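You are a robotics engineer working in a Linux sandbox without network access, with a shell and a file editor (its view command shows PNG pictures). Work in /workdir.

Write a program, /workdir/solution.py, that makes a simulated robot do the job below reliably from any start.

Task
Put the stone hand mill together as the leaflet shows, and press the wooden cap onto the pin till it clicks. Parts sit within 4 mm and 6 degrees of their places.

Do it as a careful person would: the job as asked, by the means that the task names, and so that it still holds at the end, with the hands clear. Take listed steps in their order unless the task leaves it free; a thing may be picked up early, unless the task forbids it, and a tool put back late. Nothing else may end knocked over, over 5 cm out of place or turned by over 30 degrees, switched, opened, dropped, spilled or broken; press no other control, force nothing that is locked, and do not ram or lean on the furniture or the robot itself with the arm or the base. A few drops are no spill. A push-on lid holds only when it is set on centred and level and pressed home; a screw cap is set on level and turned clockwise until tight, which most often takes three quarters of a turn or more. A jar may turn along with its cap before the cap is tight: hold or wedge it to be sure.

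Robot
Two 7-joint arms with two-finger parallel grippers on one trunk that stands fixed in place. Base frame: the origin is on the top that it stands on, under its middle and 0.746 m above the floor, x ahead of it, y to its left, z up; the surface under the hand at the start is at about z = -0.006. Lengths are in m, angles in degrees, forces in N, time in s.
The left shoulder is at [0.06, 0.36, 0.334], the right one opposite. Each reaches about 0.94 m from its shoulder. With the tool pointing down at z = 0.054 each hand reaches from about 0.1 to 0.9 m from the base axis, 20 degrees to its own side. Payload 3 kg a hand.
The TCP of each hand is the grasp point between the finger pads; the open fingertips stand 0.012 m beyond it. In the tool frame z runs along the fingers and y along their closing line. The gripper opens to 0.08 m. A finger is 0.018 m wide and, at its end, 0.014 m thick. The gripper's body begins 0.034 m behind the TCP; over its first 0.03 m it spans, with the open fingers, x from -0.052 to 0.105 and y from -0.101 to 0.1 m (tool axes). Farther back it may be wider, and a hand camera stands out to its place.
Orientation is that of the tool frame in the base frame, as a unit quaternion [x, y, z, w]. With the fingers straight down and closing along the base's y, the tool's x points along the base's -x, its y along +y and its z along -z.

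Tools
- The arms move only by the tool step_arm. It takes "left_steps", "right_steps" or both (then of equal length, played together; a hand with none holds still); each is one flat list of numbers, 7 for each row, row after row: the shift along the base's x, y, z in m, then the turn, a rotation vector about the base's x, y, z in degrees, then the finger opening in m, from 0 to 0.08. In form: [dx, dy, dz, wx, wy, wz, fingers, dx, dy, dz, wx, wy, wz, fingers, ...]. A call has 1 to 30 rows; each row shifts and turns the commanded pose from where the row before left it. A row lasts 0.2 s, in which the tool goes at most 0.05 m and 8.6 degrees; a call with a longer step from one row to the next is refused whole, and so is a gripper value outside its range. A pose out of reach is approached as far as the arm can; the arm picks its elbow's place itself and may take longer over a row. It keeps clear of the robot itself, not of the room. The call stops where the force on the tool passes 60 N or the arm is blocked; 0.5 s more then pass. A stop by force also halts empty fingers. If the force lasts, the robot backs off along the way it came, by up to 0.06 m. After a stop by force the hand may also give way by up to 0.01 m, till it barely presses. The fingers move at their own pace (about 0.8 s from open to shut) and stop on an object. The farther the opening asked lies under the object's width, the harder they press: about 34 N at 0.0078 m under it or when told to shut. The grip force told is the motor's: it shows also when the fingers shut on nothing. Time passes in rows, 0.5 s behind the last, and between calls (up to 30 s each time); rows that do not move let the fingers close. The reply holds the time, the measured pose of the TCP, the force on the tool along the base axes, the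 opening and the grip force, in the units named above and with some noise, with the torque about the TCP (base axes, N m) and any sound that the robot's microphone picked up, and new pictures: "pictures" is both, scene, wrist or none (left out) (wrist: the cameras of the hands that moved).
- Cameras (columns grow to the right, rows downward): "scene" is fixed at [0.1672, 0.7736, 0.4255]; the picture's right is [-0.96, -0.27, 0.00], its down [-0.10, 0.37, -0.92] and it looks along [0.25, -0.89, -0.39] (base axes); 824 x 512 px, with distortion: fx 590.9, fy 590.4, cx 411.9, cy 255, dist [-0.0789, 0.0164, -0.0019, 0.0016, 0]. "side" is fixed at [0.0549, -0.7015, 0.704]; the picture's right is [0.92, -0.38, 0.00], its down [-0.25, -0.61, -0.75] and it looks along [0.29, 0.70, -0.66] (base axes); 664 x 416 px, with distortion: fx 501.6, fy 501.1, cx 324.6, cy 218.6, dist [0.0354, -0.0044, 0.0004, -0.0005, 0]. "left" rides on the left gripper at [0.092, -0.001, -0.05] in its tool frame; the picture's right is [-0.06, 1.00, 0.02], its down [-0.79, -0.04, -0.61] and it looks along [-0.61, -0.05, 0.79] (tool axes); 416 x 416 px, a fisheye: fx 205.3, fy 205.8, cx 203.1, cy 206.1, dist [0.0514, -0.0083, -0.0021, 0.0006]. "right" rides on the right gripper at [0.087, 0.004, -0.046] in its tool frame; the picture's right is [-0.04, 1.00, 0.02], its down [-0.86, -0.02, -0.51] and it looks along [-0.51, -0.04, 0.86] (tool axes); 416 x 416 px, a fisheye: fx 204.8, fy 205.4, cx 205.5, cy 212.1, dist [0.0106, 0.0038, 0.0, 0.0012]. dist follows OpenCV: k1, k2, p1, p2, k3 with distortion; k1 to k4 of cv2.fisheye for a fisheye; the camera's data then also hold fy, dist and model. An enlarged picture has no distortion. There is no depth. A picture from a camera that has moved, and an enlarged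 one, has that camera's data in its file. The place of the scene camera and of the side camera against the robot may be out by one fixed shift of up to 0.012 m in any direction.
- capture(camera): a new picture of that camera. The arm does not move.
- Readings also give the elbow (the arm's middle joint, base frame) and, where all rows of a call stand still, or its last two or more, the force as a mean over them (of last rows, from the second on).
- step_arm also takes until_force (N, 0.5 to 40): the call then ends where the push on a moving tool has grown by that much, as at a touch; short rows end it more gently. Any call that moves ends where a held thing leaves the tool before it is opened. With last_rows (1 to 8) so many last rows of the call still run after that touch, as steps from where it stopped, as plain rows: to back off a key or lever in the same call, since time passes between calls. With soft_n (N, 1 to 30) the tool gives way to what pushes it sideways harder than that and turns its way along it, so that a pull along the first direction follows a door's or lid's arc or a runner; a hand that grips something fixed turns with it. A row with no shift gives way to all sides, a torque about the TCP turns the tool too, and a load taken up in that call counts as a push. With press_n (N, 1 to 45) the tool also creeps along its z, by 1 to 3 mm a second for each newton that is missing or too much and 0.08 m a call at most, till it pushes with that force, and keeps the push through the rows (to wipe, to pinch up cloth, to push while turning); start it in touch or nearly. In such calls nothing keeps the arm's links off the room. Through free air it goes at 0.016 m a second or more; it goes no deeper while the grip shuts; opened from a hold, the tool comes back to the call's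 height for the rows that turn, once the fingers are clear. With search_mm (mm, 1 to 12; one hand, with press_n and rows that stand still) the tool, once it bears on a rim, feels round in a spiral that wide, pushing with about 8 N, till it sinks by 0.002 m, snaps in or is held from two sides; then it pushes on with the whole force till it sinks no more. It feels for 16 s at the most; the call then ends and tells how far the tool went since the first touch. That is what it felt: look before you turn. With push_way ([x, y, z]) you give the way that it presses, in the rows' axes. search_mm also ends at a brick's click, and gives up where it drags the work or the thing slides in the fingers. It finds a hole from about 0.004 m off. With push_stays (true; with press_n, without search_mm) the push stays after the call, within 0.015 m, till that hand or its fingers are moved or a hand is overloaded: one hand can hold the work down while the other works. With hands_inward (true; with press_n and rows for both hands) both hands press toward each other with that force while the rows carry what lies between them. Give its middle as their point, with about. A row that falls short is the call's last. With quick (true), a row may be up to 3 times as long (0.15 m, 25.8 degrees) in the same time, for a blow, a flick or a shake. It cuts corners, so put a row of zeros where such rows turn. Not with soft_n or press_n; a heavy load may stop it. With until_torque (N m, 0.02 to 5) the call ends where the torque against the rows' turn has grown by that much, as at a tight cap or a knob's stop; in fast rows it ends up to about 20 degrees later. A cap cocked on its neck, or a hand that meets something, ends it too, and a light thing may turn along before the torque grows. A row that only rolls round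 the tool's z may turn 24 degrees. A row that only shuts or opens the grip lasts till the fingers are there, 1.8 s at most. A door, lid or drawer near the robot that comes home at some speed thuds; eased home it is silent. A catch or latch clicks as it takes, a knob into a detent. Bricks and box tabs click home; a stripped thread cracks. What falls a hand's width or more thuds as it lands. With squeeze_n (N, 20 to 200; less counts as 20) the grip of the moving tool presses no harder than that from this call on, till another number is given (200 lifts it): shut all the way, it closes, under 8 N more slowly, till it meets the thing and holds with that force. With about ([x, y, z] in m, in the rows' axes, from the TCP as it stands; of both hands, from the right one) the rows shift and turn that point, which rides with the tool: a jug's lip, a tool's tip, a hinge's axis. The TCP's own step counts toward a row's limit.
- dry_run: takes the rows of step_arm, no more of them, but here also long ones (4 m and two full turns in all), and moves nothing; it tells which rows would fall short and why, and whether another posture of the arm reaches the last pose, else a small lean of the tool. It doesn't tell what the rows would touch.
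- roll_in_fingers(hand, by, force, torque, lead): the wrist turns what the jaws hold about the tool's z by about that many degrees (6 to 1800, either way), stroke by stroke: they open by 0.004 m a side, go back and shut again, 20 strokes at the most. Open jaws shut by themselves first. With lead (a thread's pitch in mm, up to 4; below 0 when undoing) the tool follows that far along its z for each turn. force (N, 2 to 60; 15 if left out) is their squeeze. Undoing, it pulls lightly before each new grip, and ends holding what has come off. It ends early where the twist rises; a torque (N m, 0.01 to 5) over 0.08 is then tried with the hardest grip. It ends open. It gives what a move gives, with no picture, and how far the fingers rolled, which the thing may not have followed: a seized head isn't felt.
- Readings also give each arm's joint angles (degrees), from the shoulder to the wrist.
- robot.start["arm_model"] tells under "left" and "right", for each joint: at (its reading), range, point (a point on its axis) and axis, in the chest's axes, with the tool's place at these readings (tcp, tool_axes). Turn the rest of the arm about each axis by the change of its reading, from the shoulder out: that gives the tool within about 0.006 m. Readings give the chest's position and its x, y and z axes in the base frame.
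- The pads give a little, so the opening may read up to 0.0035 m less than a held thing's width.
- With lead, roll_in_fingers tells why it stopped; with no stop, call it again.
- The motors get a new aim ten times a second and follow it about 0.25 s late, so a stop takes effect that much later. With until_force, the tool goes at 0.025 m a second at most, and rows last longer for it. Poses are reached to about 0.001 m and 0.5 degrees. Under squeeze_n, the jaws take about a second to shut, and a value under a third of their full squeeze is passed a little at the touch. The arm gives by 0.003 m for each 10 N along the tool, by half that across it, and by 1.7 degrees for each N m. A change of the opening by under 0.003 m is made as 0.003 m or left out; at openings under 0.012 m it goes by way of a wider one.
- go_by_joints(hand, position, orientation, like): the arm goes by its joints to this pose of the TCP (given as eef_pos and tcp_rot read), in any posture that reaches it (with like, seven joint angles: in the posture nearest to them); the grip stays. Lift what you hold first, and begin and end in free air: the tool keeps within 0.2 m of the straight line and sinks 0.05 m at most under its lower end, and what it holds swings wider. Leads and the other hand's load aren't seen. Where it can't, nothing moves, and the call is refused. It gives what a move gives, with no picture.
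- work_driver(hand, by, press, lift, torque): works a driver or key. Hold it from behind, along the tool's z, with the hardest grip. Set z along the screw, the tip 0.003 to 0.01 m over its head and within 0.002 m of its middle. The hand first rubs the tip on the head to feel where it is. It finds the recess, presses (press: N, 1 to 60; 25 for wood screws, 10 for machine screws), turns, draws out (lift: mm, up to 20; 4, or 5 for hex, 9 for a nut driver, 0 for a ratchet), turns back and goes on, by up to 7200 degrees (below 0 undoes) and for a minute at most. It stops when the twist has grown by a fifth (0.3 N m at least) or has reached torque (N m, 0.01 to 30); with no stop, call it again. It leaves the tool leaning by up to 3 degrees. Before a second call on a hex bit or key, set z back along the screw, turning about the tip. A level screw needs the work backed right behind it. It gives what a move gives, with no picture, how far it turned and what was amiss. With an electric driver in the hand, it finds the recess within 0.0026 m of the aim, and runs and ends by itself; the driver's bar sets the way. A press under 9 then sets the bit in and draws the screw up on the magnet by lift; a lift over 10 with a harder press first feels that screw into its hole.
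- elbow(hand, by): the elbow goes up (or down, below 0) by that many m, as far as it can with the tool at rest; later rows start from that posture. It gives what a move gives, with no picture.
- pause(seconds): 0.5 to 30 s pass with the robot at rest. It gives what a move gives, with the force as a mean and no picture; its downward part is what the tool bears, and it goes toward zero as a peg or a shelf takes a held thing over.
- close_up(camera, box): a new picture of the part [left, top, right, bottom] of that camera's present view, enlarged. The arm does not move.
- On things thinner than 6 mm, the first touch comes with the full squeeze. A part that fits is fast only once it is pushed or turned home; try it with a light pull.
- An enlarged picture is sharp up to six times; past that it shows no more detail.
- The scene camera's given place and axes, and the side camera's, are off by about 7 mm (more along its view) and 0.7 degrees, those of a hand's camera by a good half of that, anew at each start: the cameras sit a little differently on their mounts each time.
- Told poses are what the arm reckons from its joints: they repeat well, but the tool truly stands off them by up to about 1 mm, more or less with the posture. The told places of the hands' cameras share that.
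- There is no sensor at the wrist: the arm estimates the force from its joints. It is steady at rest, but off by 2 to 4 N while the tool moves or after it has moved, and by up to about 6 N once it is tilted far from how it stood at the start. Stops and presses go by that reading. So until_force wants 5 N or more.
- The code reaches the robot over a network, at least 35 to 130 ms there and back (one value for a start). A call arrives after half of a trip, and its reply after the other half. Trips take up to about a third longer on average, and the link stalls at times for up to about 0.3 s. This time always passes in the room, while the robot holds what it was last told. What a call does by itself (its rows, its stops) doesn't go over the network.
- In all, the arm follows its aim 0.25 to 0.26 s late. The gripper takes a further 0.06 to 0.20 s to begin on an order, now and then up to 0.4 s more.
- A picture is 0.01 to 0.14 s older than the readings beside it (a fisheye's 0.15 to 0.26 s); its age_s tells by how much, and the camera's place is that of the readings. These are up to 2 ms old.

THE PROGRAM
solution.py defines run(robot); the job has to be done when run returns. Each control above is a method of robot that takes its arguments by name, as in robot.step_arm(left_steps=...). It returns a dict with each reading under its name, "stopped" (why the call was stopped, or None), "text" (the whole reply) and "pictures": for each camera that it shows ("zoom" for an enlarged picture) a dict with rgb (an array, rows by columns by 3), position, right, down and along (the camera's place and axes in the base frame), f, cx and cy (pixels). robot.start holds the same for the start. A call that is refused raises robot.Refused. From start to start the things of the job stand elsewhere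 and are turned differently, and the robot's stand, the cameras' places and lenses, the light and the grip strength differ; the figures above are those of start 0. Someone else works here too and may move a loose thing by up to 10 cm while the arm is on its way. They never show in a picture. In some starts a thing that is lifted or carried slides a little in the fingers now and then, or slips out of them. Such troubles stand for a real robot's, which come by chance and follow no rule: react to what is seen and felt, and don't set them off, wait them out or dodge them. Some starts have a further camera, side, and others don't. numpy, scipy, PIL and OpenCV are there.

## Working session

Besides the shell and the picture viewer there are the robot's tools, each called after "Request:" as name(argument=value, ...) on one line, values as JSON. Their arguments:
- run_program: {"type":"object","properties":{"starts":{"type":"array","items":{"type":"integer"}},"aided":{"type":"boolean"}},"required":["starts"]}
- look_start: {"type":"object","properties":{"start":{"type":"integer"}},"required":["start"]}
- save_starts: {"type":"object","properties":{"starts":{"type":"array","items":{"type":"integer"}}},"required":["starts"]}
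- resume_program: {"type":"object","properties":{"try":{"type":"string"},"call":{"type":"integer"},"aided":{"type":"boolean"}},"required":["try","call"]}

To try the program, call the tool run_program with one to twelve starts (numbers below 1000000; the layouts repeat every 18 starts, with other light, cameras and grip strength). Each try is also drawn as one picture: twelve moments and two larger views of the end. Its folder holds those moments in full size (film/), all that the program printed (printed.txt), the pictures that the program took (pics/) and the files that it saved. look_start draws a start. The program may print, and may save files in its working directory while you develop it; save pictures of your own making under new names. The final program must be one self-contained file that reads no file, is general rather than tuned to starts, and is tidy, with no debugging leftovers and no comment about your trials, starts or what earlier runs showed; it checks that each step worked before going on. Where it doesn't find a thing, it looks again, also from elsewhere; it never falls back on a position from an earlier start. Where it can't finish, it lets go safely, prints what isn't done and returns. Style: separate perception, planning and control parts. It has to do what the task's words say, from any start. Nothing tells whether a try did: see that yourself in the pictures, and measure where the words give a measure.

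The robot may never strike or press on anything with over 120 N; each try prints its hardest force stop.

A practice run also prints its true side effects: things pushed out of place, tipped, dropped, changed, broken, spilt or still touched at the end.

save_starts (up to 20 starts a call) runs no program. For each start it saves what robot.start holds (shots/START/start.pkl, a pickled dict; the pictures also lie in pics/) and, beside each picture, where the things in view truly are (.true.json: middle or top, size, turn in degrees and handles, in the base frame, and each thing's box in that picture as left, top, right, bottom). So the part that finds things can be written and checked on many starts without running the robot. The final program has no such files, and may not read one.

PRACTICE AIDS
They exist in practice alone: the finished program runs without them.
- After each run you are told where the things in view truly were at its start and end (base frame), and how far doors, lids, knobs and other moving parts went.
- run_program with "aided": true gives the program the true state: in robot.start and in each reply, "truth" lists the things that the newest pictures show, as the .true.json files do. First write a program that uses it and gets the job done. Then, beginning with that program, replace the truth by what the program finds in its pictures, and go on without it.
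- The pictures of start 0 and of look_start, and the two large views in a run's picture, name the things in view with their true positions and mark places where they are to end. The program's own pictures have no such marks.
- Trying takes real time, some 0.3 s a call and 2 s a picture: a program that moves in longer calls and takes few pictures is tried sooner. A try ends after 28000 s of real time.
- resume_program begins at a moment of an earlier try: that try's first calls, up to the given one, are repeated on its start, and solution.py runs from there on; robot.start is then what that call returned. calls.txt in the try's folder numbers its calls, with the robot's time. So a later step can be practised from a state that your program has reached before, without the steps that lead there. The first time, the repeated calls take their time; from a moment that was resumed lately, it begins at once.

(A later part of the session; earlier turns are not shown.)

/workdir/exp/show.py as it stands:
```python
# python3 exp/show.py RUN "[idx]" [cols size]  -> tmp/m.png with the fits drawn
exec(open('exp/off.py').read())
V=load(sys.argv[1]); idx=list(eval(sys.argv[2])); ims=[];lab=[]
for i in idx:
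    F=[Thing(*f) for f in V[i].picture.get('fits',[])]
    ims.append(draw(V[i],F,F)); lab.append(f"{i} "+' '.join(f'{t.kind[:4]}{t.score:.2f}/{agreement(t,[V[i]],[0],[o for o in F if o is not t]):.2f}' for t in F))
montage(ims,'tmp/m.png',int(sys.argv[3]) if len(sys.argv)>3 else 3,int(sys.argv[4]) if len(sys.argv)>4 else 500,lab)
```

```bash
cd /workdir && cat src/e_control.py
```

```text
# ======================================================================================
# Control
# ======================================================================================

ROW_TIME = 0.2
MOST_ROWS = 30
HOVER = 0.035
FREE_SPEED, CARRY_SPEED, NEAR_SPEED, TOUCH_SPEED = 0.2, 0.12, 0.04, 0.008

# What each arm looks for at first on its half of the table; what is missed is sought on both halves.
FIRST_SOUGHT = {"left": ["stone"], "right": ["handle", "bridge", "pin", "cap"]}


class Trouble(Exception):
    """Something did not go as planned."""


def paced(path, speed):
    """Poses along the path, one for each row, that start and end gently."""
    turn_speed = min(38, 320 * speed)
    legs = [max(length(origin(b) - origin(a)) / speed, length(turn_between(a, b)) / turn_speed, 1e-6)
            for a, b in zip(path, path[1:])]
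    times = np.cumsum([0, *legs])
    ramp = int(np.ceil(speed / NEAR_SPEED))
    count = int(np.ceil(times[-1] / ROW_TIME)) + ramp - 1
    steps = np.minimum(np.minimum(np.arange(count), np.arange(count)[::-1]) + 1, ramp)
    poses = []
    for place in np.interp(np.cumsum(steps) / steps.sum() * times[-1], times, np.arange(len(path))):
        i = min(int(place), len(path) - 2)
        poses.append(blend(path[i], path[i + 1], place - i))
    return poses


class Arm:
    """One arm with its gripper and camera.

    pose is measured, command is the pose that it hunts round; load is the held part, in the tool frame."""

    def __init__(self, robot, side):
        self.robot, self.side = robot, side
        self.heard_click = False
        self.read(robot.start)
        self.command, self.opening = self.pose, WIDE_OPEN
        self.load, self.load_gap = None, 0.0
        self.camera = HandCamera(robot.capture(camera=side)["pictures"][side], self.pose)
        model = robot.start["arm_model"][side]
        self.limb = Limb(np.add(robot.start["chest position"], model["point"][0]), model, self.camera)

    def read(self, reply):
        self.pose = shift(reply[f"{self.side}_eef_pos"])
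        self.pose[:3, :3] = Rotation.from_quat(reply[f"{self.side}_tcp_rot"]).as_matrix()
        self.gap = reply[f"{self.side}_finger_gap"]
        self.posture = np.array(reply[f"{self.side}_joint angles"])
        self.reply = reply

    def give_up(self, pose, why):
        """Note that the pose is not to be tried again, and raise the trouble."""
        self.limb.barred.append(pose)
        raise Trouble(why)

    def steps(self, poses):
        return {f"{self.side}_steps": [float(value) for a, b in zip([self.command, *poses], poses)
                                       for value in (*(origin(b) - origin(a)), *turn_between(a, b), self.opening)]}

    def order(self, control, goal, **arguments):
        """Give the robot an order that is to bring the hand to the goal, and take in its reply."""
        self.read(control(**arguments))
        self.heard_click |= bool(re.search(r"heard:.*(snap|click)", self.reply["text"]))
        on_course = goal is not None and not self.reply["stopped"] and self.is_at(goal, 2 * MM)
        self.command = blend(goal, self.pose, 0.35) if on_course else self.pose
        if self.load and self.gap < self.load_gap / 2:
            kind, self.load = self.load.kind, None
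            raise Trouble(f"the {kind} slipped out of the fingers")

    def play(self, poses, **options):
        self.order(self.robot.step_arm, None if "press_n" in options else poses[-1], **self.steps(poses), **options)

    def swing(self, postures):
        """Go through the postures by the joints, or by rows where that is refused. Tells whether the way was free."""
        for posture in joint_line(postures, 45):
            pose = self.limb.tool(posture)
            try:
                self.order(self.robot.go_by_joints, pose, hand=self.side, position=origin(pose).tolist(),
                           orientation=Rotation.from_matrix(pose[:3, :3]).as_quat().tolist(), like=posture.tolist())
            except self.robot.Refused:
                self.follow([self.limb.tool(step) for step in joint_line([self.posture, posture], 5)], CARRY_SPEED)
            if self.reply["stopped"] or not self.is_at(pose, 0.01):
                return False
        return True

    def follow(self, path, speed, **options):
        """Go along the path. Tells whether the arm came to its end without being stopped."""
        poses = paced([self.command, *path], speed)
        for first in range(0, len(poses), MOST_ROWS):
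            self.play(poses[first:first + MOST_ROWS], **options)
            if self.reply["stopped"]:
                return False
        return True

    def is_at(self, pose, tolerance):
        return (length(origin(pose) - origin(self.pose)) < tolerance
                and length(turn_between(self.pose, pose)) < tolerance / MM)

    def approach(self, pose, speed):
        return self.is_at(pose, 2 * MM) or self.follow([pose], speed)

    def glide(self, pose):
        """Make a short move through free air."""
        if not self.follow([pose], NEAR_SPEED):
            raise Trouble(f"the {self.side} arm was stopped")

    def creep(self, path, force=8):
        """Go slowly along the path, till something is touched. Tells whether the way was free."""
        return self.follow(path, TOUCH_SPEED, until_force=force)

    def rise(self, height, speed=NEAR_SPEED):
        """Go straight up. After a push the arm first has to unbend, and so it may take two goes."""
        goal = shift(height * Z) @ self.command
        if self.follow([goal], speed) and not self.is_at(goal, 2 * MM):
            self.follow([goal], speed)

    def stay(self, rows, **options):
        self.play([self.command] * rows, **options)

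    def set_fingers(self, opening):
        if opening != self.opening:
            self.opening = min(opening, WIDE_OPEN)
            self.stay(2)

    def carried(self):
        """Points on the fingers and their load, in the tool frame."""
        fingers = finger_points(round(max(self.gap, self.opening), 3))
        return np.concatenate([fingers, self.load.surface()]) if self.load else fingers

    def come_to_rest(self):
        """Wait till the hand stands still: a picture is older than the pose that is told with it."""
        for _ in range(5):
            before = self.pose
            self.read(self.robot.pause(seconds=0.5))
            if self.is_at(before, 0.25 * MM):
                return

    def look(self, points=None, margin=0.01):
        """The camera's whole picture, or an enlarged one of the points."""
        self.come_to_rest()
        if points is None:
            picture = self.robot.capture(camera=self.side)["pictures"][self.side]
        else:
            box = self.camera.frame(self.pose, points, margin)
            picture = self.robot.close_up(camera=self.side, box=box)["pictures"]["zoom"]
        return View(picture, self.camera, self.gap)


class Crew:
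    """The two arms: one works while the other waits high above the table."""

    def __init__(self, robot):
        self.arms = {side: Arm(robot, side) for side in ("right", "left")}
        self.limbs = {side: arm.limb for side, arm in self.arms.items()}
        self.scene = Scene([limb.shoulder for limb in self.limbs.values()],
                           np.mean([arm.pose[1, 3] for arm in self.arms.values()]))
        self.working = None

    def heard_click(self):
        return any(arm.heard_click for arm in self.arms.values())

    def raise_hands(self):
        for arm in self.arms.values():
            points = apply(arm.pose, np.concatenate([arm.limb.body(arm.posture), arm.carried()]))
            arm.approach(shift(max(self.scene.free_height - points[:, 2].min(), 0) * Z) @ arm.pose, CARRY_SPEED)

    def move(self, arm, goal, sink=0.0):
        """Take the arm to a pose in free air, from which it is to sink further. Tells whether there was a way."""
        speed, points = CARRY_SPEED if arm.load else FREE_SPEED, np.concatenate([arm.limb.hand, arm.carried()])
        if length((apply(goal, points) - apply(arm.pose, points))[:, :2]).max() < 0.045 and (goal[2, 3] > arm.pose[2, 3] - 0.01):
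            free = arm.follow([goal], speed)
        else:
            postures = crossing(self.scene, arm.limb, arm.posture, goal, arm.carried(), sink)
            if postures is None:
                return False
            arm.limb.barred.append(goal)
            free = (arm.approach(arm.limb.tool(postures[0]), speed) and arm.swing([arm.posture, *postures[1:]])
                    and arm.approach(goal, speed))
            arm.limb.barred.pop()
        if not free or not arm.is_at(goal, 5 * MM):
            arm.give_up(goal, f"the {arm.side} arm was stopped on its way")
        return True

    def park(self, arm):
        """Take the arm up and out of the other's way."""
        spot = arm.limb.shoulder + 0.25 * Z
        spot[1] = np.clip(spot[1], self.scene.midline - 0.39, self.scene.midline + 0.39)
        for ahead in (0.38, 0.34, 0.42):
            pose = shift(spot + ahead * X) @ FINGERS_DOWN
            if arm.is_at(pose, 5 * MM) or self.move(arm, pose):
                return

    def call(self, arm):
        if self.working is not arm:
            self.park(next(other for other in self.arms.values() if other is not arm))
            self.working = arm

    def travel(self, arm, goal, sink=0.0):
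        self.call(arm)
        return self.move(arm, goal, sink)

    def nearest_first(self, point):
        """The arms in the order in which they suit a place, with a liking for the one at work."""
        return sorted(self.arms.values(),
                      key=lambda arm: max(length((point - arm.limb.shoulder)[:2]), 0.58) - 0.02 * (arm is self.working))


class Scout:
    """Carries the cameras about and keeps the scene up to date."""

    def __init__(self, crew):
        self.crew, self.scene = crew, crew.scene
        self.surveys = itertools.count()

    def aim(self, arm, target, distance, twist, pitch, rise=0.25):
        arm.set_fingers(WIDE_OPEN)
        poses = viewpoints(self.scene, arm.limb, target, distance, twist, pitch, rise)
        return any(self.crew.travel(arm, pose) for pose in itertools.islice(poses, 4))

    def calibrate(self, arm, height_known):
        """Calibrate the arm's camera on the base. Returns the views and the height of the base's face."""
        face, mirror = self.scene.things["base"].on_axis(BED_HEIGHT), np.sign(arm.limb.shoulder[1])
        wishes = [(0.25, 0, 0), (0.16, 70, 0), (0.17, 0, 28), (0.19, 0, -20), (0.16, -60, 0), (0.17, -120, 10)]
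        views = [arm.look(face[None], 0.085) for distance, twist, pitch in wishes
                 if self.aim(arm, face, distance, mirror * twist, pitch)]
        height = calibrate(arm.camera, views, face, 0.047, height_known) if len(views) >= 4 else None
        if height is None:
            raise Trouble(f"the {arm.side} camera's views of the base do not agree")
        return views, height

    def find_base(self, arm):
        """Find the base and the leaflet from above, and take the mill's size and the table's height."""
        scene, views = self.scene, []
        for offsets in ((0.12, -0.12), (-0.3, 0, 0.3)):
            views += [arm.look() for offset in offsets
                      if self.aim(arm, np.array([0.3, scene.midline + offset, scene.table]), 0.42, 0, 15)]
            found = overview(views, scene.spots())
            if found:
                break
        else:
            raise Trouble("the base and the leaflet are not to be seen")
        scene.add(*found)
        scene.midline = scene.things["base"].middle[1]
        close, height = self.calibrate(arm, False)
        scene.table = height - BED_HEIGHT * MM
        scene.add(*overview(views, scene.spots()))
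        base = measure_base(np.array([*scene.things["base"].middle[:2], height]), close)
        if base.score < RECOGNISED:
            raise Trouble("the base could not be measured")
        scene.add(base)
        scene.table, scene.scale = base.pose[2, 3], base.scale

    def survey(self, arm):
        """Pictures of the arm's half of the table; each survey is taken from somewhat other places."""
        base, mirror = origin(self.scene.things["base"].pose), np.sign(arm.limb.shoulder[1])
        nudge = 0.025 * np.sin(next(self.surveys) // 2 * np.array([2.1, 4.2, 0]))
        offsets = [(-0.05, 0.05), (0.06, 0.05), (0.06, 0.2), (-0.05, 0.2), (-0.05, 0.35), (0.06, 0.35)]
        return [arm.look() for x, y in offsets
                if self.aim(arm, np.array([base[0] + x, self.scene.midline + mirror * y, base[2]]) + nudge,
                            0.28, 0, 20)]

    def close_views(self, subjects, margin):
        """For each subject, given as points: its enlarged pictures from two sides or more."""
        target, sides = (subjects[0].min(0) + subjects[0].max(0)) / 2, []
        for arm, twists in itertools.product(self.crew.nearest_first(target), [(75, 0, -75), (125, 38, -38, -125)]):
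            way = -1 if (arm.posture * arm.limb.signs)[6] > 0 else 1
            sides += [[arm.look(points, margin) for points in subjects] for twist in twists
                      if self.aim(arm, target, 0.17, way * twist, 0, 0.08)]
            if len(sides) >= 2:
                return list(zip(*sides))
        return [() for _ in subjects]

    def inspect(self, guess):
        """What a close look shows where a thing is thought to be."""
        return identify(guess, self.close_views([guess.surface()], 0.014)[0], self.scene.others(guess.kind))

    def search(self, kind, views):
        """Look closely at the likeliest places that a survey shows. Tells whether the thing was found."""
        scene, found = self.scene, []
        spots = scene.spots() if kind == "base" else scene.resting_spots()
        for guess in candidates(kind, [scene.scale], spots, views, scene.others(kind), 4):
            found = best_first([*found, self.inspect(guess)])
            if found[0].score > CERTAIN:
                break
        if not found or found[0].score < RECOGNISED:
            return False
        scene.add(found[0])
        return True

    def look_over(self, arm, kinds):
        """Survey the arm's half of the table for its board and these things. Tells whether all were found."""
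        scene, views = self.scene, self.survey(arm)
        half = scene.spots()[(scene.spots()[:, 1] - scene.midline) * arm.limb.shoulder[1] > 0]
        scene.add(*find_board(views, half, scene.scale, scene.others("board", "rack")))
        return all([self.search(kind, views) for kind in kinds])

    def take_stock(self):
        """Calibrate both cameras and find the things on the table."""
        first, second = sorted(self.crew.arms.values(), key=lambda arm: abs(arm.limb.shoulder[1] - self.scene.midline))
        self.find_base(first)
        self.look_over(first, FIRST_SOUGHT[first.side])
        self.calibrate(second, True)
        self.look_over(second, FIRST_SOUGHT[second.side])
        for arm in (second, first):
            missing = [kind for kind in SEATS if kind not in self.scene.things]
            if missing:
                self.look_over(arm, missing)

    def locate(self, kind):
        """Find a thing afresh: where it was last seen, or else anywhere on the table."""
        scene = self.scene
        last = scene.things.get(kind)
        if last:
            seen = self.inspect(last)
            if seen.score > (RECOGNISED if length(seen.middle - last.middle) < 8 * MM else CERTAIN):
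                scene.add(seen)
                return
        if kind != "base":
            scene.things.pop(kind, None)
        near = last.middle if last else origin(self.crew.working.pose)
        for arm in sorted(self.crew.arms.values(), key=lambda arm: (scene.midline - near[1]) * arm.limb.shoulder[1]):
            if self.look_over(arm, [kind]):
                return
        raise Trouble(f"the {kind} is not to be found")

    def review(self):
        """Measure the base and the parts on it afresh; a part that is no longer there is sought."""
        def stayed(thing, seen, least):
            return seen.score > (least if length(seen.middle - thing.middle) < 2 * MM else RECOGNISED)

        scene = self.scene
        base, bed = scene.things["base"], Thing("stone", scene.seat("stone"), scene.scale)
        hidden = ["pin"] if scene.is_seated("pin") and scene.is_seated("stone") else []
        mounted = [thing for thing in scene.others(*hidden) if thing.kind in SEATS and scene.is_over_bed(thing)]
        small = [thing for thing in mounted if thing.kind in ("pin", "cap")]
        mill = np.concatenate([thing.surface() for thing in [bed, *mounted]])
        views, *details = self.close_views([mill, *(thing.surface() for thing in small)], 0.025)
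        seen = refine(base, views, scene.others("base"))
        if not stayed(base, seen, FAINT):
            self.locate("base")
            moved = shift(scene.things["base"].middle - base.middle)
            scene.add(*(scene.things[kind].moved(moved) for kind in hidden), *(thing.moved(moved) for thing in mounted))
            raise Trouble("the base has moved")
        scene.add(seen)
        scene.add(*(scene.things[kind].at(scene.seat(kind)) for kind in hidden))
        for thing in sorted(mounted, key=lambda thing: -thing.middle[2]):
            seen = refine(thing, dict(zip(small, details)).get(thing, views), scene.others(thing.kind))
            if stayed(thing, seen, STILL_THERE):
                scene.add(seen)
            else:
                self.locate(thing.kind)
```

```bash
cd /workdir && sed -n 298,330p src/d_planning.py; cat exp/stuck.py exp/par.sh ed.py; grep -v " ask " runs/040_start111/trace.txt | tail -20 | cut -c1-200
```

```text
    rise tells how far above the picture's middle the target is to appear."""
    changes = lattice((1, 1.2, 1.45, 1.75), range(-40, 41, 8), (0, 0.35, -0.35, 0.7, -0.7))
    for factor, change, aside in sorted(changes, key=lambda change: np.abs(change) @ (30, 1, 50)):
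        pose = limb.aim(target, factor * distance, twist, np.clip(pitch + change, -35, 48), Z + aside * X - rise * Y)
        posture, strain = limb.stance(pose)
        lowest = apply(pose, np.concatenate([limb.body(posture), finger_points(WIDE_OPEN)]))[:, 2].min()
        if strain < 3 and lowest > scene.free_height and arm_clearance(scene, limb, pose, posture) > 0.02:
            yield pose


def lookout(scene, limb, entry, load, gap):
    """A pose above the entry and to one side of it, from which the load hides little of what is to take it."""
    def merit(pose):
        view, held = limb.camera.preview(pose, gap), load.moved(pose)
        posture, strain = limb.stance(pose)
        if strain == np.inf or arm_clearance(scene, limb, pose, posture) < 5 * MM:
            return -np.inf
        shares = [view.shows(landmarks(scene.things[name], load.kind), [held, *scene.others(name)]).mean()
                  for name in TAKERS[load.kind]]
        return min(shares) - length(origin(pose) - origin(entry)) / 0.1

    offsets = [apply(turn(angle * Z), distance * X) for distance in (0.012, 0.025, 0.04) for angle in range(0, 360, 45)]
    return max((shift(offset + 0.012 * Z) @ entry for offset in [0 * Z, *offsets]), key=merit)


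def landmarks(taker, kind):
    """Points on a thing that have to be in view when a part of this kind is fitted to it."""
    centre, radius = {"base": (BOSS_HEIGHT * Z, 12), "pin": ((PIN_LENGTH - 6) * Z, 5),
                      "stone": (STONE_HEIGHT * Z, 30)}[taker.kind]
    if kind == "handle":
        centre, radius = centre + HANDLE_OFFSET * Y, HANDLE_HOLE_RADIUS
    elif kind == "stone":
exec(open('exp/drop.py').read().split("if __name__=='__main__':\n    kind")[0])
def load(run):
    T,table,s,mid=pickle.load(open(f'runs/{run}/scene.pkl','rb')); sc=Scene([l.shoulder for l in limbs.values()],mid); sc.table=table; sc.scale=s
    sc.add(*(Thing(k,p,q) for k,(p,q) in T.items())); return sc
def margins(sc,t,n=6):
    out=[]
    for g in grips(sc,t):
        if lean_cost(g.tool)==np.inf: continue
        f=min(sc.clearance(apply(shift(h*Z)@g.tool,finger_points(round(g.opening,3))),t.kind,enough=6*MM) for h in (0,0.015,0.04))
        if f<-3*MM: continue
        for sd,l in limbs.items():
            q,s=l.stance(g.tool,WAY_DOWN)
            if s==np.inf: continue
            a=arm_clearance(sc,l,g.tool,q,t.kind)
            out.append((min(f-MM,a-5*MM)*1e3,f*1e3,a*1e3,g.cost,angle_between(axis(g.tool),-Z),s,sd,g.opening*1e3))
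    out.sort(reverse=True); print(len(out),sum(o[0]>0 for o in out))
    for o in out[:n]: print('   ',[round(float(x),1) if not isinstance(x,str) else x for x in o])
    for o in sorted([o for o in out if o[0]>0],key=lambda o:o[3]+(o[4]/22)**2+o[5])[:3]: print('  cheap',[round(float(x),1) if not isinstance(x,str) else x for x in o])
if __name__=='__main__':
    ims=[]
    for run,k in eval(sys.argv[1]):
        sc=load(run); t=sc.things[k]; print(run,t.middle,t.tilt,sc.scale); margins(sc,t,3); ims.append(plot(sc,t))
    montage(ims,f'tmp/stuck{len(sys.argv[1])%2}.png',4,300)
    for run,k in eval(sys.argv[1]):
        sc=load(run); t0=time.time(); p=next_move(sc,limbs,sc.things[k]); print(run,p and (p.side,round(p.cost,1),round(p.grip.cost,1),round(p.grip.opening*1e3),round(angle_between(axis(p.grip.tool),-Z))),round(time.time()-t0))
#!/bin/bash
# par.sh script listA listB
export OMP_NUM_THREADS=1 OPENBLAS_NUM_THREADS=1; cd /workdir
(timeout ${T:-570} python3 $1 "$2" > tmp/o1.txt 2>&1 &  timeout ${T:-570} python3 $1 "$3" > tmp/o2.txt 2>&1; wait); cat tmp/o1.txt tmp/o2.txt
"""tiny edit helpers for dev"""
import re,glob
def _f(k): return glob.glob(f'/workdir/src/{k}_*.py')[0] if len(k)==1 else k
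def sub(k,a,b,n=1):
    f=_f(k); s=open(f).read(); assert s.count(a)>=1 and (n==0 or s.count(a)==n),(s.count(a),a); open(f,'w').write(s.replace(a,b))
def redef(k,name,new):
    """replace a def/class (with its decorators) by new text; '' deletes"""
    f=_f(k); L=open(f).read().split('\n')
    hits=[i for i,l in enumerate(L) if re.match(rf'\s*(def|class) {name}\b',l)]; assert len(hits)==1,(name,hits)
    i=hits[0]; ind=len(L[i])-len(L[i].lstrip()); j=i+1
    while j<len(L) and (not L[j].strip() or len(L[j])-len(L[j].lstrip())>ind): j+=1
    if new:
        while not L[j-1].strip(): j-=1
    while L[i-1].strip().startswith('@'): i-=1
    L[i:j]=new.strip('\n').split('\n') if new else []
    open(f,'w').write('\n'.join(L))
[280s c165 p42] > lift left
[283s c167 p42] > sees_load left
[283s c170 p43]   find_held pin([ 345.9 -183.    69.7] y-1 t0.3 q0.83) 0.3s
[283s c170 p43] > insert left pin([247.4  13.3  62.2] y-46 t0.0 q0.91)
[288s c172 p43] DROP pin [-61.2  44.8   0. ]
[290s c173 p43] !! dropped
[290s c173 p43] > locate pin
[290s c173 p43] > look_over right
[290s c173 p43] > survey right
[314s c197 p49]   candidates board([ 291.  -253.1    3.2] y0 t0.0 q0.55) 3.9s
[314s c197 p49]   find_board rack([ 291.7 -251.8    3.2] y-89 t0.0 q0.52) 4.9s
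[314s c197 p49] > search pin
[314s c197 p49]   candidates pin([  66.  -142.1    5.1] y-110 t90.0 q0.46) pin([ 333.  -211.1   39.3] y0 t0.0 q0.42) pin([45.  31.9 14.7] y130 t90.0 q0.41) pin([312.   52.9  37.6] y120 t90.0 q0.40) 10
[344s c208 p55]   identify pin([  61.6 -137.9    5.1] y-109 t88.0 q0.63) 4.8s
[362s c220 p61]   identify pin([ 327.6 -212.5   41.5] y-4 t17.6 q0.20) 6.2s
[382s c230 p65]   identify pin([46.5 31.2 19. ] y-48 t119.5 q0.22) 1.6s
[396s c240 p71]   identify pin([311.9  53.2  34.6] y-60 t95.5 q0.21) 3.1s
[396s c240 p71] > review
[408s c249 p74]   refine base([246.9  13.3  26.1] y-1 t0.0 q0.77) 1.5s
[408s c249 p74] > advance pin
```

```bash
cd /workdir && cat exp/chain.py; cat runs/040_start108/printed.txt; grep -v " ask " runs/040_start108/trace.txt | sed -n 18,60p | cut -c1-200
```

```text
_n=__name__; __name__='x'
exec(open('exp/drop.py').read())
def chain(sc,kind):
    [x.barred.clear() for x in limbs.values()]; txt=''
    for step in range(5):
        thing=sc.things[kind]; p=next_move(sc,limbs,thing)
        if p is None: return False,txt+' NONE'
        txt+=f" {p.side[0]}{p.cost:.0f}({angle_between(axis(p.grip.tool),-Z):.0f}>{angle_between(axis(p.end),-Z):.0f})"; sc.add(p.goal)
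        if p.final: return True,txt
    return False,txt
if _n=='__main__':
  for kind,seeds in eval(sys.argv[1]):
    bad=[]; t0=time.time(); lens=[]
    for seed in seeds:
        for n in range(18):
            sc,t=dropped(n,kind,seed); im=plot(sc,t); t1=time.time(); ok,txt=chain(sc,kind); lens.append(len(txt.split()))
            if not ok: bad.append((f'{n}/{seed}',im))
            if not ok or lens[-1]>2+(kind=="bridge")+(t.tilt>150): print(' ',kind,n,seed,txt,round(time.time()-t1),flush=True)
    print(kind,len(bad),'of',len(lens),np.bincount(lens),round(time.time()-t0),flush=True)
    if bad: montage([b[1] for b in bad[:28]],f'tmp/drop_{kind}.png',7,220,[b[0] for b in bad[:28]])
DROP pin 49
Trouble: dropped.
Trouble: the base is not where it was.
Trouble: the base has moved.
DROP bridge 41
Trouble: dropped.
Trouble: the bridge did not sit well in the fingers.
Trouble: the bridge slipped out of the fingers.
DROP cap 24
Trouble: dropped.
DROP handle 35
Trouble: dropped.
The mill is assembled.
pictures 254 cpu 450
[125s c74 p19]   identify bridge([ 406.2 -368.5    2.9] y114 t0.3 q0.92) 4.2s
[125s c74 p19] > search pin
[125s c74 p19]   candidates pin([ 330.  -198.4   35.7] y0 t0.0 q0.52) pin([369.  209.6  10.2] y70 t90.0 q0.42) pin([249.  -18.4  89.6] y-170 t90.0 q0.40) pin([270.  -39.4  89.6] y70 t90.0 q0.40) 10.1s
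[151s c84 p22]   identify pin([ 330.4 -196.7   36.2] y7 t0.1 q0.90) 2.8s
[151s c84 p22] > search cap
[151s c84 p22]   candidates cap([ 423.  -252.4    4.3] y0 t0.0 q0.73) cap([ 333.  -282.4   16.2] y0 t90.0 q0.44) cap([258.   -3.4  57.5] y180 t90.0 q0.44) cap([  60.  -279.4    4.3] y180 t180.0 q0.43)
[172s c94 p25]   identify cap([ 422.7 -251.4    4.7] y4 t0.8 q0.86) 6.9s
[172s c94 p25] > calibrate left True
[210s c119 p31] > look_over left
[210s c119 p31] > survey left
[234s c141 p37]   candidates board([270.  209.6  -1.6] y87 t0.0 q0.54) 4.8s
[234s c141 p37]   candidates board([270.  209.6  -1.7] y87 t0.0 q0.53) 1.8s
[234s c141 p37]   find_board board([270.  209.6  -1.7] y87 t0.0 q0.53) 7.5s
[234s c141 p37] > search stone
[234s c141 p37]   candidates stone([303.  230.6  18.1] y150 t0.0 q0.56) stone([258.   -3.4  59.5] y135 t0.0 q0.40) stone([258.   29.6  59.5] y120 t0.0 q0.36) stone([273.   14.6  59.5] y90 t0.0 q0.35) 
[262s c150 p40]   identify stone([306.7 229.7  18.7] y143 t0.2 q0.80) 4.8s
[262s c150 p40] > advance pin
[262s c150 p40]   choose Plan(left cost 0.1 grip 0.0 lean 0>0 final -> pin([261.   -5.2  59.8] y0 t0.0 q0.90)) 0.7s
[262s c150 p40] > grasp left pin([ 330.4 -196.7   36.2] y7 t0.1 q0.90)
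[277s c156 p41]   track pin([ 330.7 -196.4   36.1] y8 t0.1 q0.91) 0.2s
[286s c160 p42]   track pin([ 330.6 -196.1   35.8] y8 t0.1 q0.78) 0.2s
[289s c161 p42] > lift left
[292s c163 p42] > sees_load left
[292s c165 p43]   find_held pin([ 330.4 -197.3   65.5] y8 t0.3 q0.87) 0.3s
[292s c165 p43] > insert left pin([261.   -5.2  59.3] y0 t0.0 q0.90)
[296s c167 p43] DROP pin [-36.6  32.9   0. ]
[298s c168 p43] !! dropped
[298s c168 p43] > locate pin
[298s c168 p43] > look_over right
[298s c168 p43] > survey right
[323s c193 p49]   candidates board([ 288.  -243.4   -1.6] y3 t0.0 q0.68) 4.6s
[323s c193 p49]   find_board rack([ 288.5 -244.    -1.6] y-87 t0.0 q0.60) 5.6s
[323s c193 p49] > search pin
[323s c193 p49]   candidates pin([ 324.  -111.4    0.4] y20 t90.0 q0.44) pin([210.  119.6   0.4] y170 t90.0 q0.41) pin([264.  -69.4 102.6] y0 t0.0 q0.40) pin([198.   44.6  33.9] y60 t90.0 q0.39) 10.0s
[354s c204 p55]   identify pin([ 322.6 -110.9    1.3] y-157 t90.4 q0.67) 6.1s
[372s c214 p61]   identify pin([207.9  80.8   2.3] y-148 t77.3 q0.33) 4.8s
[391s c225 p67]   identify pin([246.1 -40.2 103.6] y0 t174.1 q0.20) 5.1s
[408s c235 p73]   identify pin([193.7  32.6  35.2] y-117 t95.3 q0.22) 5.2s
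[408s c235 p73] > review
[426s c245 p76]   refine base([261.2  -5.3  22.1] y-0 t0.0 q0.80) 1.5s
[426s c245 p76] > advance pin
[426s c245 p76]   choose Plan(right cost 6.9 grip 5.6 lean 0>0 stage -> pin([ 465.  -341.6    0.4] y15 t90.0 q0.67)) 53.1s
[426s c245 p76] > grasp right pin([ 322.6 -110.9    1.3] y-157 t90.4 q0.67)
```

```bash
cd /workdir && awk '/426s c245 p76\] > grasp/{f=1} f{print; n++} n>75{exit}' runs/040_start108/trace.txt | cut -c1-220
```

```text
[426s c245 p76] > grasp right pin([ 322.6 -110.9    1.3] y-157 t90.4 q0.67)
[458s c246 p76]     r  ask [0. 0. 0.] err [-0.6  0.3 -0.3] z 150.7 F [0.2 0.8 0.1] gap 77.1  head pan, tilt: [3.5, 65.5]
[460s c247 p76]     r J 1.4s dq 3 [ 56  -7 -13 163  -3  23 -70] ask [ 64.1 -97.6 -20.4] err [ 0.2  0.5 -0.3] z 130.2 F [-0.3  1.5  0.7] gap 77.1  head pan, tilt: [3.5, 65.5]
[462s c248 p76]     r  ask [ -0.1  -0.2 -98. ] err [-0.2  0.6  0.2] z 32.6 F [0.7 1.8 1.8] gap 77.1  head pan, tilt: [3.5, 65.5]
[462s c251 p77]   track pin([ 322.6 -110.7    1.3] y-157 t90.4 q0.56) 0.3s
[466s c252 p77]     r  ask [ 0.1 -0.  -0.1] err [-0.4  0.2 -0.1] z 32.3 F [0.6 1.5 1.6] gap 77.1  head pan, tilt: [3.5, 65.5]
[469s c253 p77]     r {'until_force': 8} ask [  0.1  -0.1 -23.1] err [ 0.1 -0.2  0.9] z 10.2 F [0.1 0.7 0.5] gap 77.1  head pan, tilt: [3.5, 65.5]
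[469s c255 p78]   track pin([ 322.8 -110.7    1.2] y-157 t90.4 q0.73) 0.3s
[472s c256 p78]     r  ask [0. 0. 0.] err [-0.  -0.2  0.5] z 10.1 F [0.  0.7 0.7] gap 63.2  head pan, tilt: [3.5, 65.5]
[472s c256 p78] > lift right
[474s c257 p78]     r  ask [0. 0. 8.] err [-0.5  0.1  0.3] z 18.1 F [ 0.6  0.  -1.8] gap 63.2  head pan, tilt: [3.5, 65.5]
[475s c258 p78]     r  ask [ 0.  0. 22.] err [-0.3  0.1  0.2] z 40.1 F [-0.5  0.8 -1.4] gap 63.2  head pan, tilt: [3.5, 65.5]
[475s c258 p78] > sees_load right
[475s c261 p79]   find_held pin([ 322.4 -110.2   31.1] y-159 t90.2 q0.73) 0.2s
[475s c261 p79] > set_down right pin([ 465.  -341.6    0.4] y15 t90.0 q0.67)
[480s c262 p79]     r  ask [ 0.4  0.6 94.2] err [ 0.1 -0.2 -0.2] z 133.9 F [ 0.   0.2 -1.2] gap 63.2  head pan, tilt: [3.5, 65.5]
[481s c263 p79]     r J 1.6s dq 2 [ 27  -4  -4 159  -1  25 -42] ask [  90.7 -100.2    0.4] err [-0.6 -0.1 -0.2] z 134.3 F [-0.1 -0.2  0. ] gap 63.2  head pan, tilt: [3.5, 65.5]
[483s c264 p79]     r J 1.6s dq 14 [ 15  -1 -13 156  -1  25 -12] ask [  51.3 -130.8   -0.3] err [-1.  -0.3 -0.1] z 134.0 F [ 0.1  0.9 -0.9] gap 63.0  head pan, tilt: [3.5, 65.5]
[485s c265 p79]     r  ask [  0.3   0.1 -89.9] err [-0.4  0.1 -0.2] z 43.9 F [1.  0.2 0.8] gap 63.0  head pan, tilt: [3.5, 65.5]
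[485s c265 p79] > sees_load right
[485s c268 p80]   find_held pin([ 463.8 -341.3   34.1] y91 t90.7 q0.70) 0.2s
[489s c269 p80]     r  ask [  0.9  -0.  -21.7] err [0.1 0.  0.4] z 22.8 F [-0.1 -0.3 -0.5] gap 63.0  head pan, tilt: [3.5, 65.5]
[489s c269 p80] > lower right
[491s c270 p80]     r {'until_force': 6} ask [ -0.   -0.  -12.1] err [ 0.4 -0.2  0.9] z 11.3 F [-0.8  1.2  2.7] gap 63.0  head pan, tilt: [3.5, 65.5] stopped in row 8 (right hand): force
[491s c270 p80] > release right
[492s c271 p80]     r  ask [0. 0. 0.] err [ 0.   0.1 -0.1] z 11.2 F [-0.9  1.4  1.9] gap 73.1  head pan, tilt: [3.5, 65.5]
[494s c272 p80]     r  ask [ 0.  0. 12.] err [-0.4  0.5  0.4] z 23.7 F [ 1.8 -0.3 -0.6] gap 73.1  head pan, tilt: [3.5, 65.5]
[495s c273 p80]     r  ask [ 0.  0. 20.] err [-0.3  0.3 -0.1] z 43.3 F [ 0.7 -0.3 -0.3] gap 73.1  head pan, tilt: [3.5, 65.5]
[495s c273 p80] > locate pin
[496s c274 p80]     r  ask [0. 0. 0.] err [-0.1  0.2 -0.2] z 43.2 F [ 0.7 -0.4 -0.4] gap 80.0  head pan, tilt: [3.5, 65.5]
[498s c275 p80]     r  ask [ 0.5 -0.2 88.1] err [0.3 0.1 0.6] z 132.0 F [-1.7 -0.2  0.1] gap 80.0  head pan, tilt: [3.5, 65.5]
[501s c276 p80]     r J 2.5s dq 3 [  0  -8  -4 159  -1  29 -81] ask [-24.7 -43.3  24.8] err [-0.3  0.1  0.2] z 156.6 F [0.9 0.2 0.3] gap 80.0  head pan, tilt: [3.5, 65.5]
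[505s c279 p81]     r J 3.0s dq 3 [  5 -12   0 164   0  28   2] ask [-24.7  53.7  -0.1] err [-0.3  0.1  0. ] z 156.4 F [ 1.6 -1.4 -0.8] gap 80.0  head pan, tilt: [3.5, 65.5]
[509s c282 p82]     r J 3.1s dq 7 [  7  -5   2 155   1  30  82] ask [45.5 37.9 -0. ] err [-0.6  0.  -0.3] z 156.1 F [-0.3 -0.6 -0.1] gap 80.0  head pan, tilt: [3.5, 65.5]
[509s c284 p83]   identify pin([ 463.9 -342.2    0.7] y-160 t89.9 q0.76) 2.2s
[509s c284 p83] > advance pin
[509s c284 p83]   choose Plan(right cost 17.5 grip 1.7 lean 22>68 final -> pin([261.2  -5.3  59.8] y-120 t0.0 q0.76)) 3.5s
[509s c284 p83] > grasp right pin([ 463.9 -342.2    0.7] y-160 t89.9 q0.76)
[518s c285 p83]     r  ask [0. 0. 0.] err [-0.5  0.  -0.2] z 156.1 F [-0.4 -0.6 -0.2] gap 22.1  head pan, tilt: [3.5, 65.5]
[521s c286 p83]     r J 2.7s dq 1 [  8  -2  -3 153  11  34   8] ask [  1.3 -26.2  -9.8] err [-0.5  0.1 -0. ] z 146.4 F [-0.1  0.4  0.7] gap 22.1  head pan, tilt: [3.5, 65.5]
[523s c287 p83]     r J 2.6s dq 1 [  6   0  -6 150  22  38 -65] ask [  1.8 -21.8  -8. ] err [-0.6  0.1 -0.5] z 138.0 F [0.1 1.  0.8] gap 22.1  head pan, tilt: [3.5, 65.5]
[526s c288 p83]     r J 2.5s dq 4 [   2    3   -7  148   32   42 -137] ask [  4.5 -19.1  -5.3] err [-0.7  0.6 -0.1] z 132.9 F [-0.4  0.4 -0.1] gap 22.1  head pan, tilt: [3.5, 65.5]
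[528s c289 p83]     r  ask [  0.3  -0.2 -98.9] err [ 0.1  0.2 -0.7] z 33.4 F [-0.8 -1.5  1.3] gap 22.1  head pan, tilt: [3.5, 65.5]
[528s c291 p84]   track pin([ 463.9 -341.4    1.1] y-159 t89.9 q0.85) 0.2s
[530s c292 p84]     r  ask [0.  0.8 0.6] err [-0.5  0.1  0.2] z 34.7 F [ 0.6 -1.2  0.1] gap 22.1  head pan, tilt: [3.5, 65.5]
[534s c293 p84]     r {'until_force': 8} ask [  0.2  -0.  -24.5] err [0.2 0.  0.5] z 10.5 F [-0.1  0.3  0.5] gap 22.1  head pan, tilt: [3.5, 65.5]
[534s c295 p85]   track pin([ 464.2 -342.1    1.5] y-159 t89.9 q0.90) 0.2s
[537s c296 p85]     r  ask [0. 0. 0.] err [0.  0.  0.2] z 10.4 F [-0.1  0.3  0.5] gap 8.2  head pan, tilt: [3.5, 65.5]
[537s c296 p85] > lift right
[539s c297 p85]     r  ask [0. 0. 8.] err [-0.7  0.   0.9] z 19.2 F [ 0.4  0.4 -2.4] gap 8.2  head pan, tilt: [3.5, 65.5]
[540s c298 p85]     r  ask [ 0.  0. 22.] err [ 0.2  0.1 -0.1] z 40.5 F [-0.1 -0.3 -1.6] gap 8.2  head pan, tilt: [3.5, 65.5]
[540s c298 p85] > sees_load right
[540s c300 p86]   find_held pin([ 464.1 -342.2   31.4] y-163 t90.0 q0.90) 0.1s
[540s c300 p86] > insert right pin([261.2  -5.3  59.3] y-120 t0.0 q0.76)
[544s c301 p86]     r  ask [ -0.    0.3 118.8] err [-0.6  0.2 -0.2] z 159.2 F [ 0.4  0.2 -2.4] gap 8.2  head pan, tilt: [3.5, 65.5]
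[547s c302 p86]     r J 3.2s dq 2 [ 29   5  -1 139  14  76 -68] ask [-127.2  194.6    5.5] err [-0.1  0.2 -0.1] z 164.7 F [ 0.8 -0.5 -1.4] gap 8.2  head pan, tilt: [3.5, 65.5]
[549s c303 p86]     r J 1.6s dq 2 [ 43  22   1 114   6  98 -34] ask [ -5.3 100.6  16.9] err [-0.4 -0.2 -0.3] z 181.4 F [-0.7 -1.4 -0.5] gap 8.2  head pan, tilt: [3.5, 65.5]
[550s c304 p86]     r J 1.6s dq 1 [ 58  39   2  90  -2 120   0] ask [-41.9  94.1  11.5] err [ 0.1 -0.4  0.3] z 193.4 F [ 2.2 -0.9 -0.8] gap 8.2  head pan, tilt: [3.5, 65.5]
[552s c305 p86]     r  ask [ -0.    0.1 -78. ] err [ 0.4 -0.2 -0.3] z 114.9 F [ 1.6 -0.3  1.6] gap 8.2  head pan, tilt: [3.5, 65.5]
[552s c305 p86] > sight right pin
[552s c308 p87]   track base([260.5  -5.9  22.1] y-0 t0.0 q0.11) 0.5s
[552s c308 p87] !! the base is not where it was
[552s c308 p87] > put_away right
[558s c309 p87]     r  ask [ 0.1 -0.1 78.1] err [-0.4 -0.4  0.5] z 193.7 F [ 0.2  1.  -1.1] gap 8.2  head pan, tilt: [3.5, 65.5]
[560s c310 p87]     r J 2.3s dq 0 [ 43  25   5 113  -4 110   0] ask [  20.7 -123.6    6.3] err [-0.4  0.5 -0.1] z 199.6 F [-0.4  0.2 -0.5] gap 8.4  head pan, tilt: [3.5, 65.5]
[561s c311 p87]     r J 1.4s dq 0 [ 29  10   7 136  -4 101  -1] ask [ -33.3 -124.9   -4.3] err [-0.8  0.1  0. ] z 195.4 F [0.8 1.5 0.4] gap 8.4  head pan, tilt: [3.5, 65.5]
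[563s c312 p87]     r J 1.9s dq 1 [ -7  13   4 134 -24  99 -14] ask [  67.4 -248.5   -2.2] err [ 0.5 -0.  -0.4] z 192.8 F [-0.1  1.1 -1.2] gap 8.4  head pan, tilt: [3.5, 65.5]
[566s c313 p87]     r  ask [  -0.2    0.  -114.9] err [-0.3  0.6 -0.3] z 77.9 F [-0.1 -0.5  1. ] gap 8.4  head pan, tilt: [3.5, 65.5]
[566s c313 p87] > set_down right pin([ 340.  -469.4   25.8] y-160 t0.3 q0.90)
[567s c314 p87]     r  ask [ 0.1 -0.2  0.1] err [-0.3  0.7 -0.1] z 78.1 F [-0.3 -0.5  0.9] gap 8.4  head pan, tilt: [3.5, 65.5]
[567s c314 p87] > sees_load right
[567s c316 p88]   find_held pin([ 338.2 -469.5   54.3] y-160 t2.1 q0.86) 0.1s
[569s c317 p88]     r  ask [  2.4   0.6 -16.9] err [-0.1  0.   0.5] z 61.8 F [-0.4 -0.3  1.2] gap 8.4  head pan, tilt: [3.5, 65.5]
[569s c317 p88] > lower right
[572s c318 p88]     r {'until_force': 6} ask [  0.   -0.  -12.2] err [ 0.2 -0.3  0.3] z 49.6 F [0.9 0.3 0.4] gap 8.4  head pan, tilt: [3.5, 65.5]
[572s c318 p88] > release right
```

```bash
cd /workdir && grep -n "base(" runs/040_start108/trace.txt | cut -c1-160 | head -14; python3 exp/show.py 040_start108 "[76,77,78,79,83,87]" 3 420; cat runs/038_start108/printed.txt; grep -n "base(" runs/038_start108/trace.txt | cut -c1-160 | head -14
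```

```text
9:[14s c13 p1]   candidates base([261.   -9.4  27.8] y0 t0.0 q0.58) 0.8s
19:[42s c35 p7]   candidates base([261.   -6.4  20.6] y0 t0.0 q0.59) 0.7s
21:[42s c35 p7]   measure_base base([261.   -5.2  22.1] y0 t0.0 q0.76) 2.5s
146:[426s c245 p76]   refine base([261.2  -5.3  22.1] y-0 t0.0 q0.80) 1.5s
209:[552s c308 p87]   track base([260.5  -5.9  22.1] y-0 t0.0 q0.11) 0.5s
240:[605s c342 p94]   refine base([264.8  -4.4  22.1] y-0 t0.0 q0.11) 1.6s
245:[620s c353 p100]   identify base([227.  -11.3  22.1] y0 t0.0 q0.18) 3.2s
261:[651s c378 p106]   candidates base([210.  -12.4  22.1] y0 t0.0 q0.59) base([225.  -39.4  22.1] y0 t0.0 q0.36) base([216.   20.6  22.1] y0 t0.0 q0.36) base([
266:[673s c389 p109]   identify base([210.1 -14.3  22.1] y1 t0.0 q0.76) 1.6s
281:[709s c413 p115]   refine base([209.9 -14.6  22.1] y1 t0.0 q0.80) 1.5s
305:[744s c434 p119]   track base([210.  -14.6  22.2] y1 t0.0 q0.77) 0.5s
320:[775s c459 p126]   refine base([209.7 -14.7  22.2] y-0 t0.0 q0.80) 1.7s
345:[813s c481 p130]   track base([209.7 -15.1  22.1] y-0 t0.0 q0.69) 0.5s
360:[844s c506 p137]   refine base([210.  -14.7  22.1] y-1 t0.0 q0.78) 1.7s
The mill is assembled.
pictures 105 cpu 144
9:[14s c13 p1]   candidates base([261.   -9.4  27.8] y0 t0.0 q0.59) 1.2s
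19:[41s c34 p7]   candidates base([261.   -6.4  20.6] y0 t0.0 q0.59) 0.9s
21:[41s c34 p7]   measure_base base([261.1  -5.   22.1] y0 t0.0 q0.77) 2.7s
108:[296s c171 p44]   track base([261.3  -5.   21.9] y0 t0.0 q0.73) 0.5s
123:[326s c195 p51]   refine base([261.4  -4.8  21.9] y2 t0.0 q0.76) 1.6s
150:[366s c218 p55]   track base([261.2  -5.3  21.9] y2 t0.0 q0.71) 0.4s
165:[398s c242 p62]   refine base([261.1  -5.3  21.9] y2 t0.0 q0.76) 1.6s
191:[446s c267 p67]   refine base([261.7  -5.3  21.9] y1 t0.0 q0.79) 1.7s
232:[512s c310 p76]   refine base([261.7  -5.6  21.9] y1 t0.0 q0.81) 1.6s
270:[572s c353 p87]   refine base([261.7  -5.4  21.9] y0 t0.0 q0.84) 1.7s
287:[609s c376 p93]   refine base([261.8  -5.3  21.9] y-0 t0.0 q0.84) 1.6s
330:[685s c423 p104]   refine base([262.2  -5.2  21.9] y0 t0.0 q0.79) 1.5s
```

View /workdir/tmp/m.png

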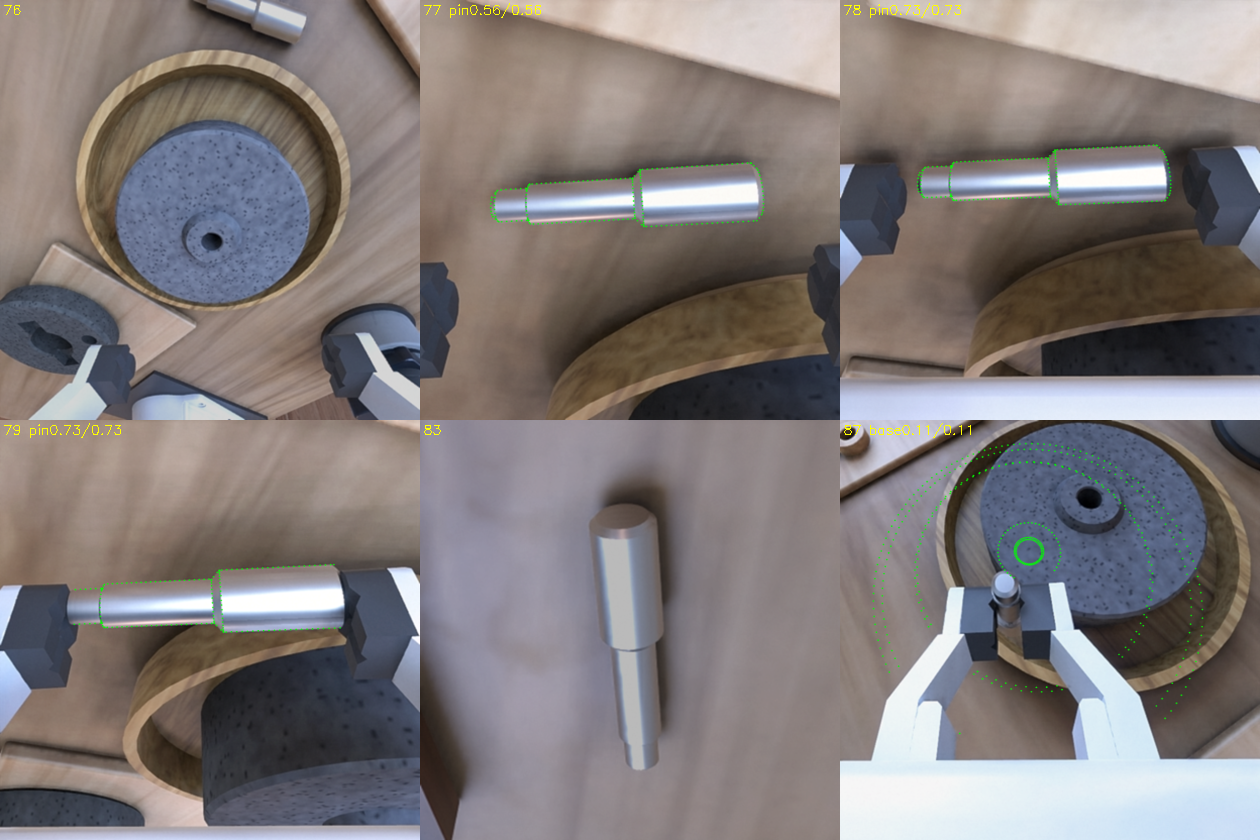

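```bash
cd /workdir && cat exp/show.py; ls exp; ls runs/040_start108/film
```

```text
# python3 exp/show.py RUN "[idx]" [cols size]  -> tmp/m.png with the fits drawn
exec(open('exp/off.py').read())
V=load(sys.argv[1]); idx=list(eval(sys.argv[2])); ims=[];lab=[]
for i in idx:
    F=[Thing(*f) for f in V[i].picture.get('fits',[])]
    ims.append(draw(V[i],F,F)); lab.append(f"{i} "+' '.join(f'{t.kind[:4]}{t.score:.2f}/{agreement(t,[V[i]],[0],[o for o in F if o is not t]):.2f}' for t in F))
montage(ims,'tmp/m.png',int(sys.argv[3]) if len(sys.argv)>3 else 3,int(sys.argv[4]) if len(sys.argv)>4 else 500,lab)
absent.py
aid.py
cal.py
chain.py
cover.py
drop.py
dropper.py
e1.py
e10.py
e11.py
e12.py
e13.py
e14.py
e15.py
e16.py
e2.py
e3.py
e4.py
e5.py
e6.py
e7.py
e8.py
e9.py
hook.py
k1.py
k10.py
k11.py
k12.py
k13.py
k14.py
k15.py
k16.py
k17.py
k18.py
k2.py
k3.py
k4.py
k5.py
k6.py
k7.py
k8.py
k9.py
lay.py
leaf.py
lib0.py
meas.py
meas2.py
mock.py
off.py
par.sh
pole.py
probe_col.py
room.py
shape.py
shape2.py
show.py
sim.py
stuck.py
t1.py
t2.py
t3.py
trace.py
00_0s.png
01_34s.png
02_117s.png
03_182s.png
04_271s.png
05_383s.png
06_598s.png
07_825s.png
08_1044s.png
09_1220s.png
10_1508s.png
11_1720s.png
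```

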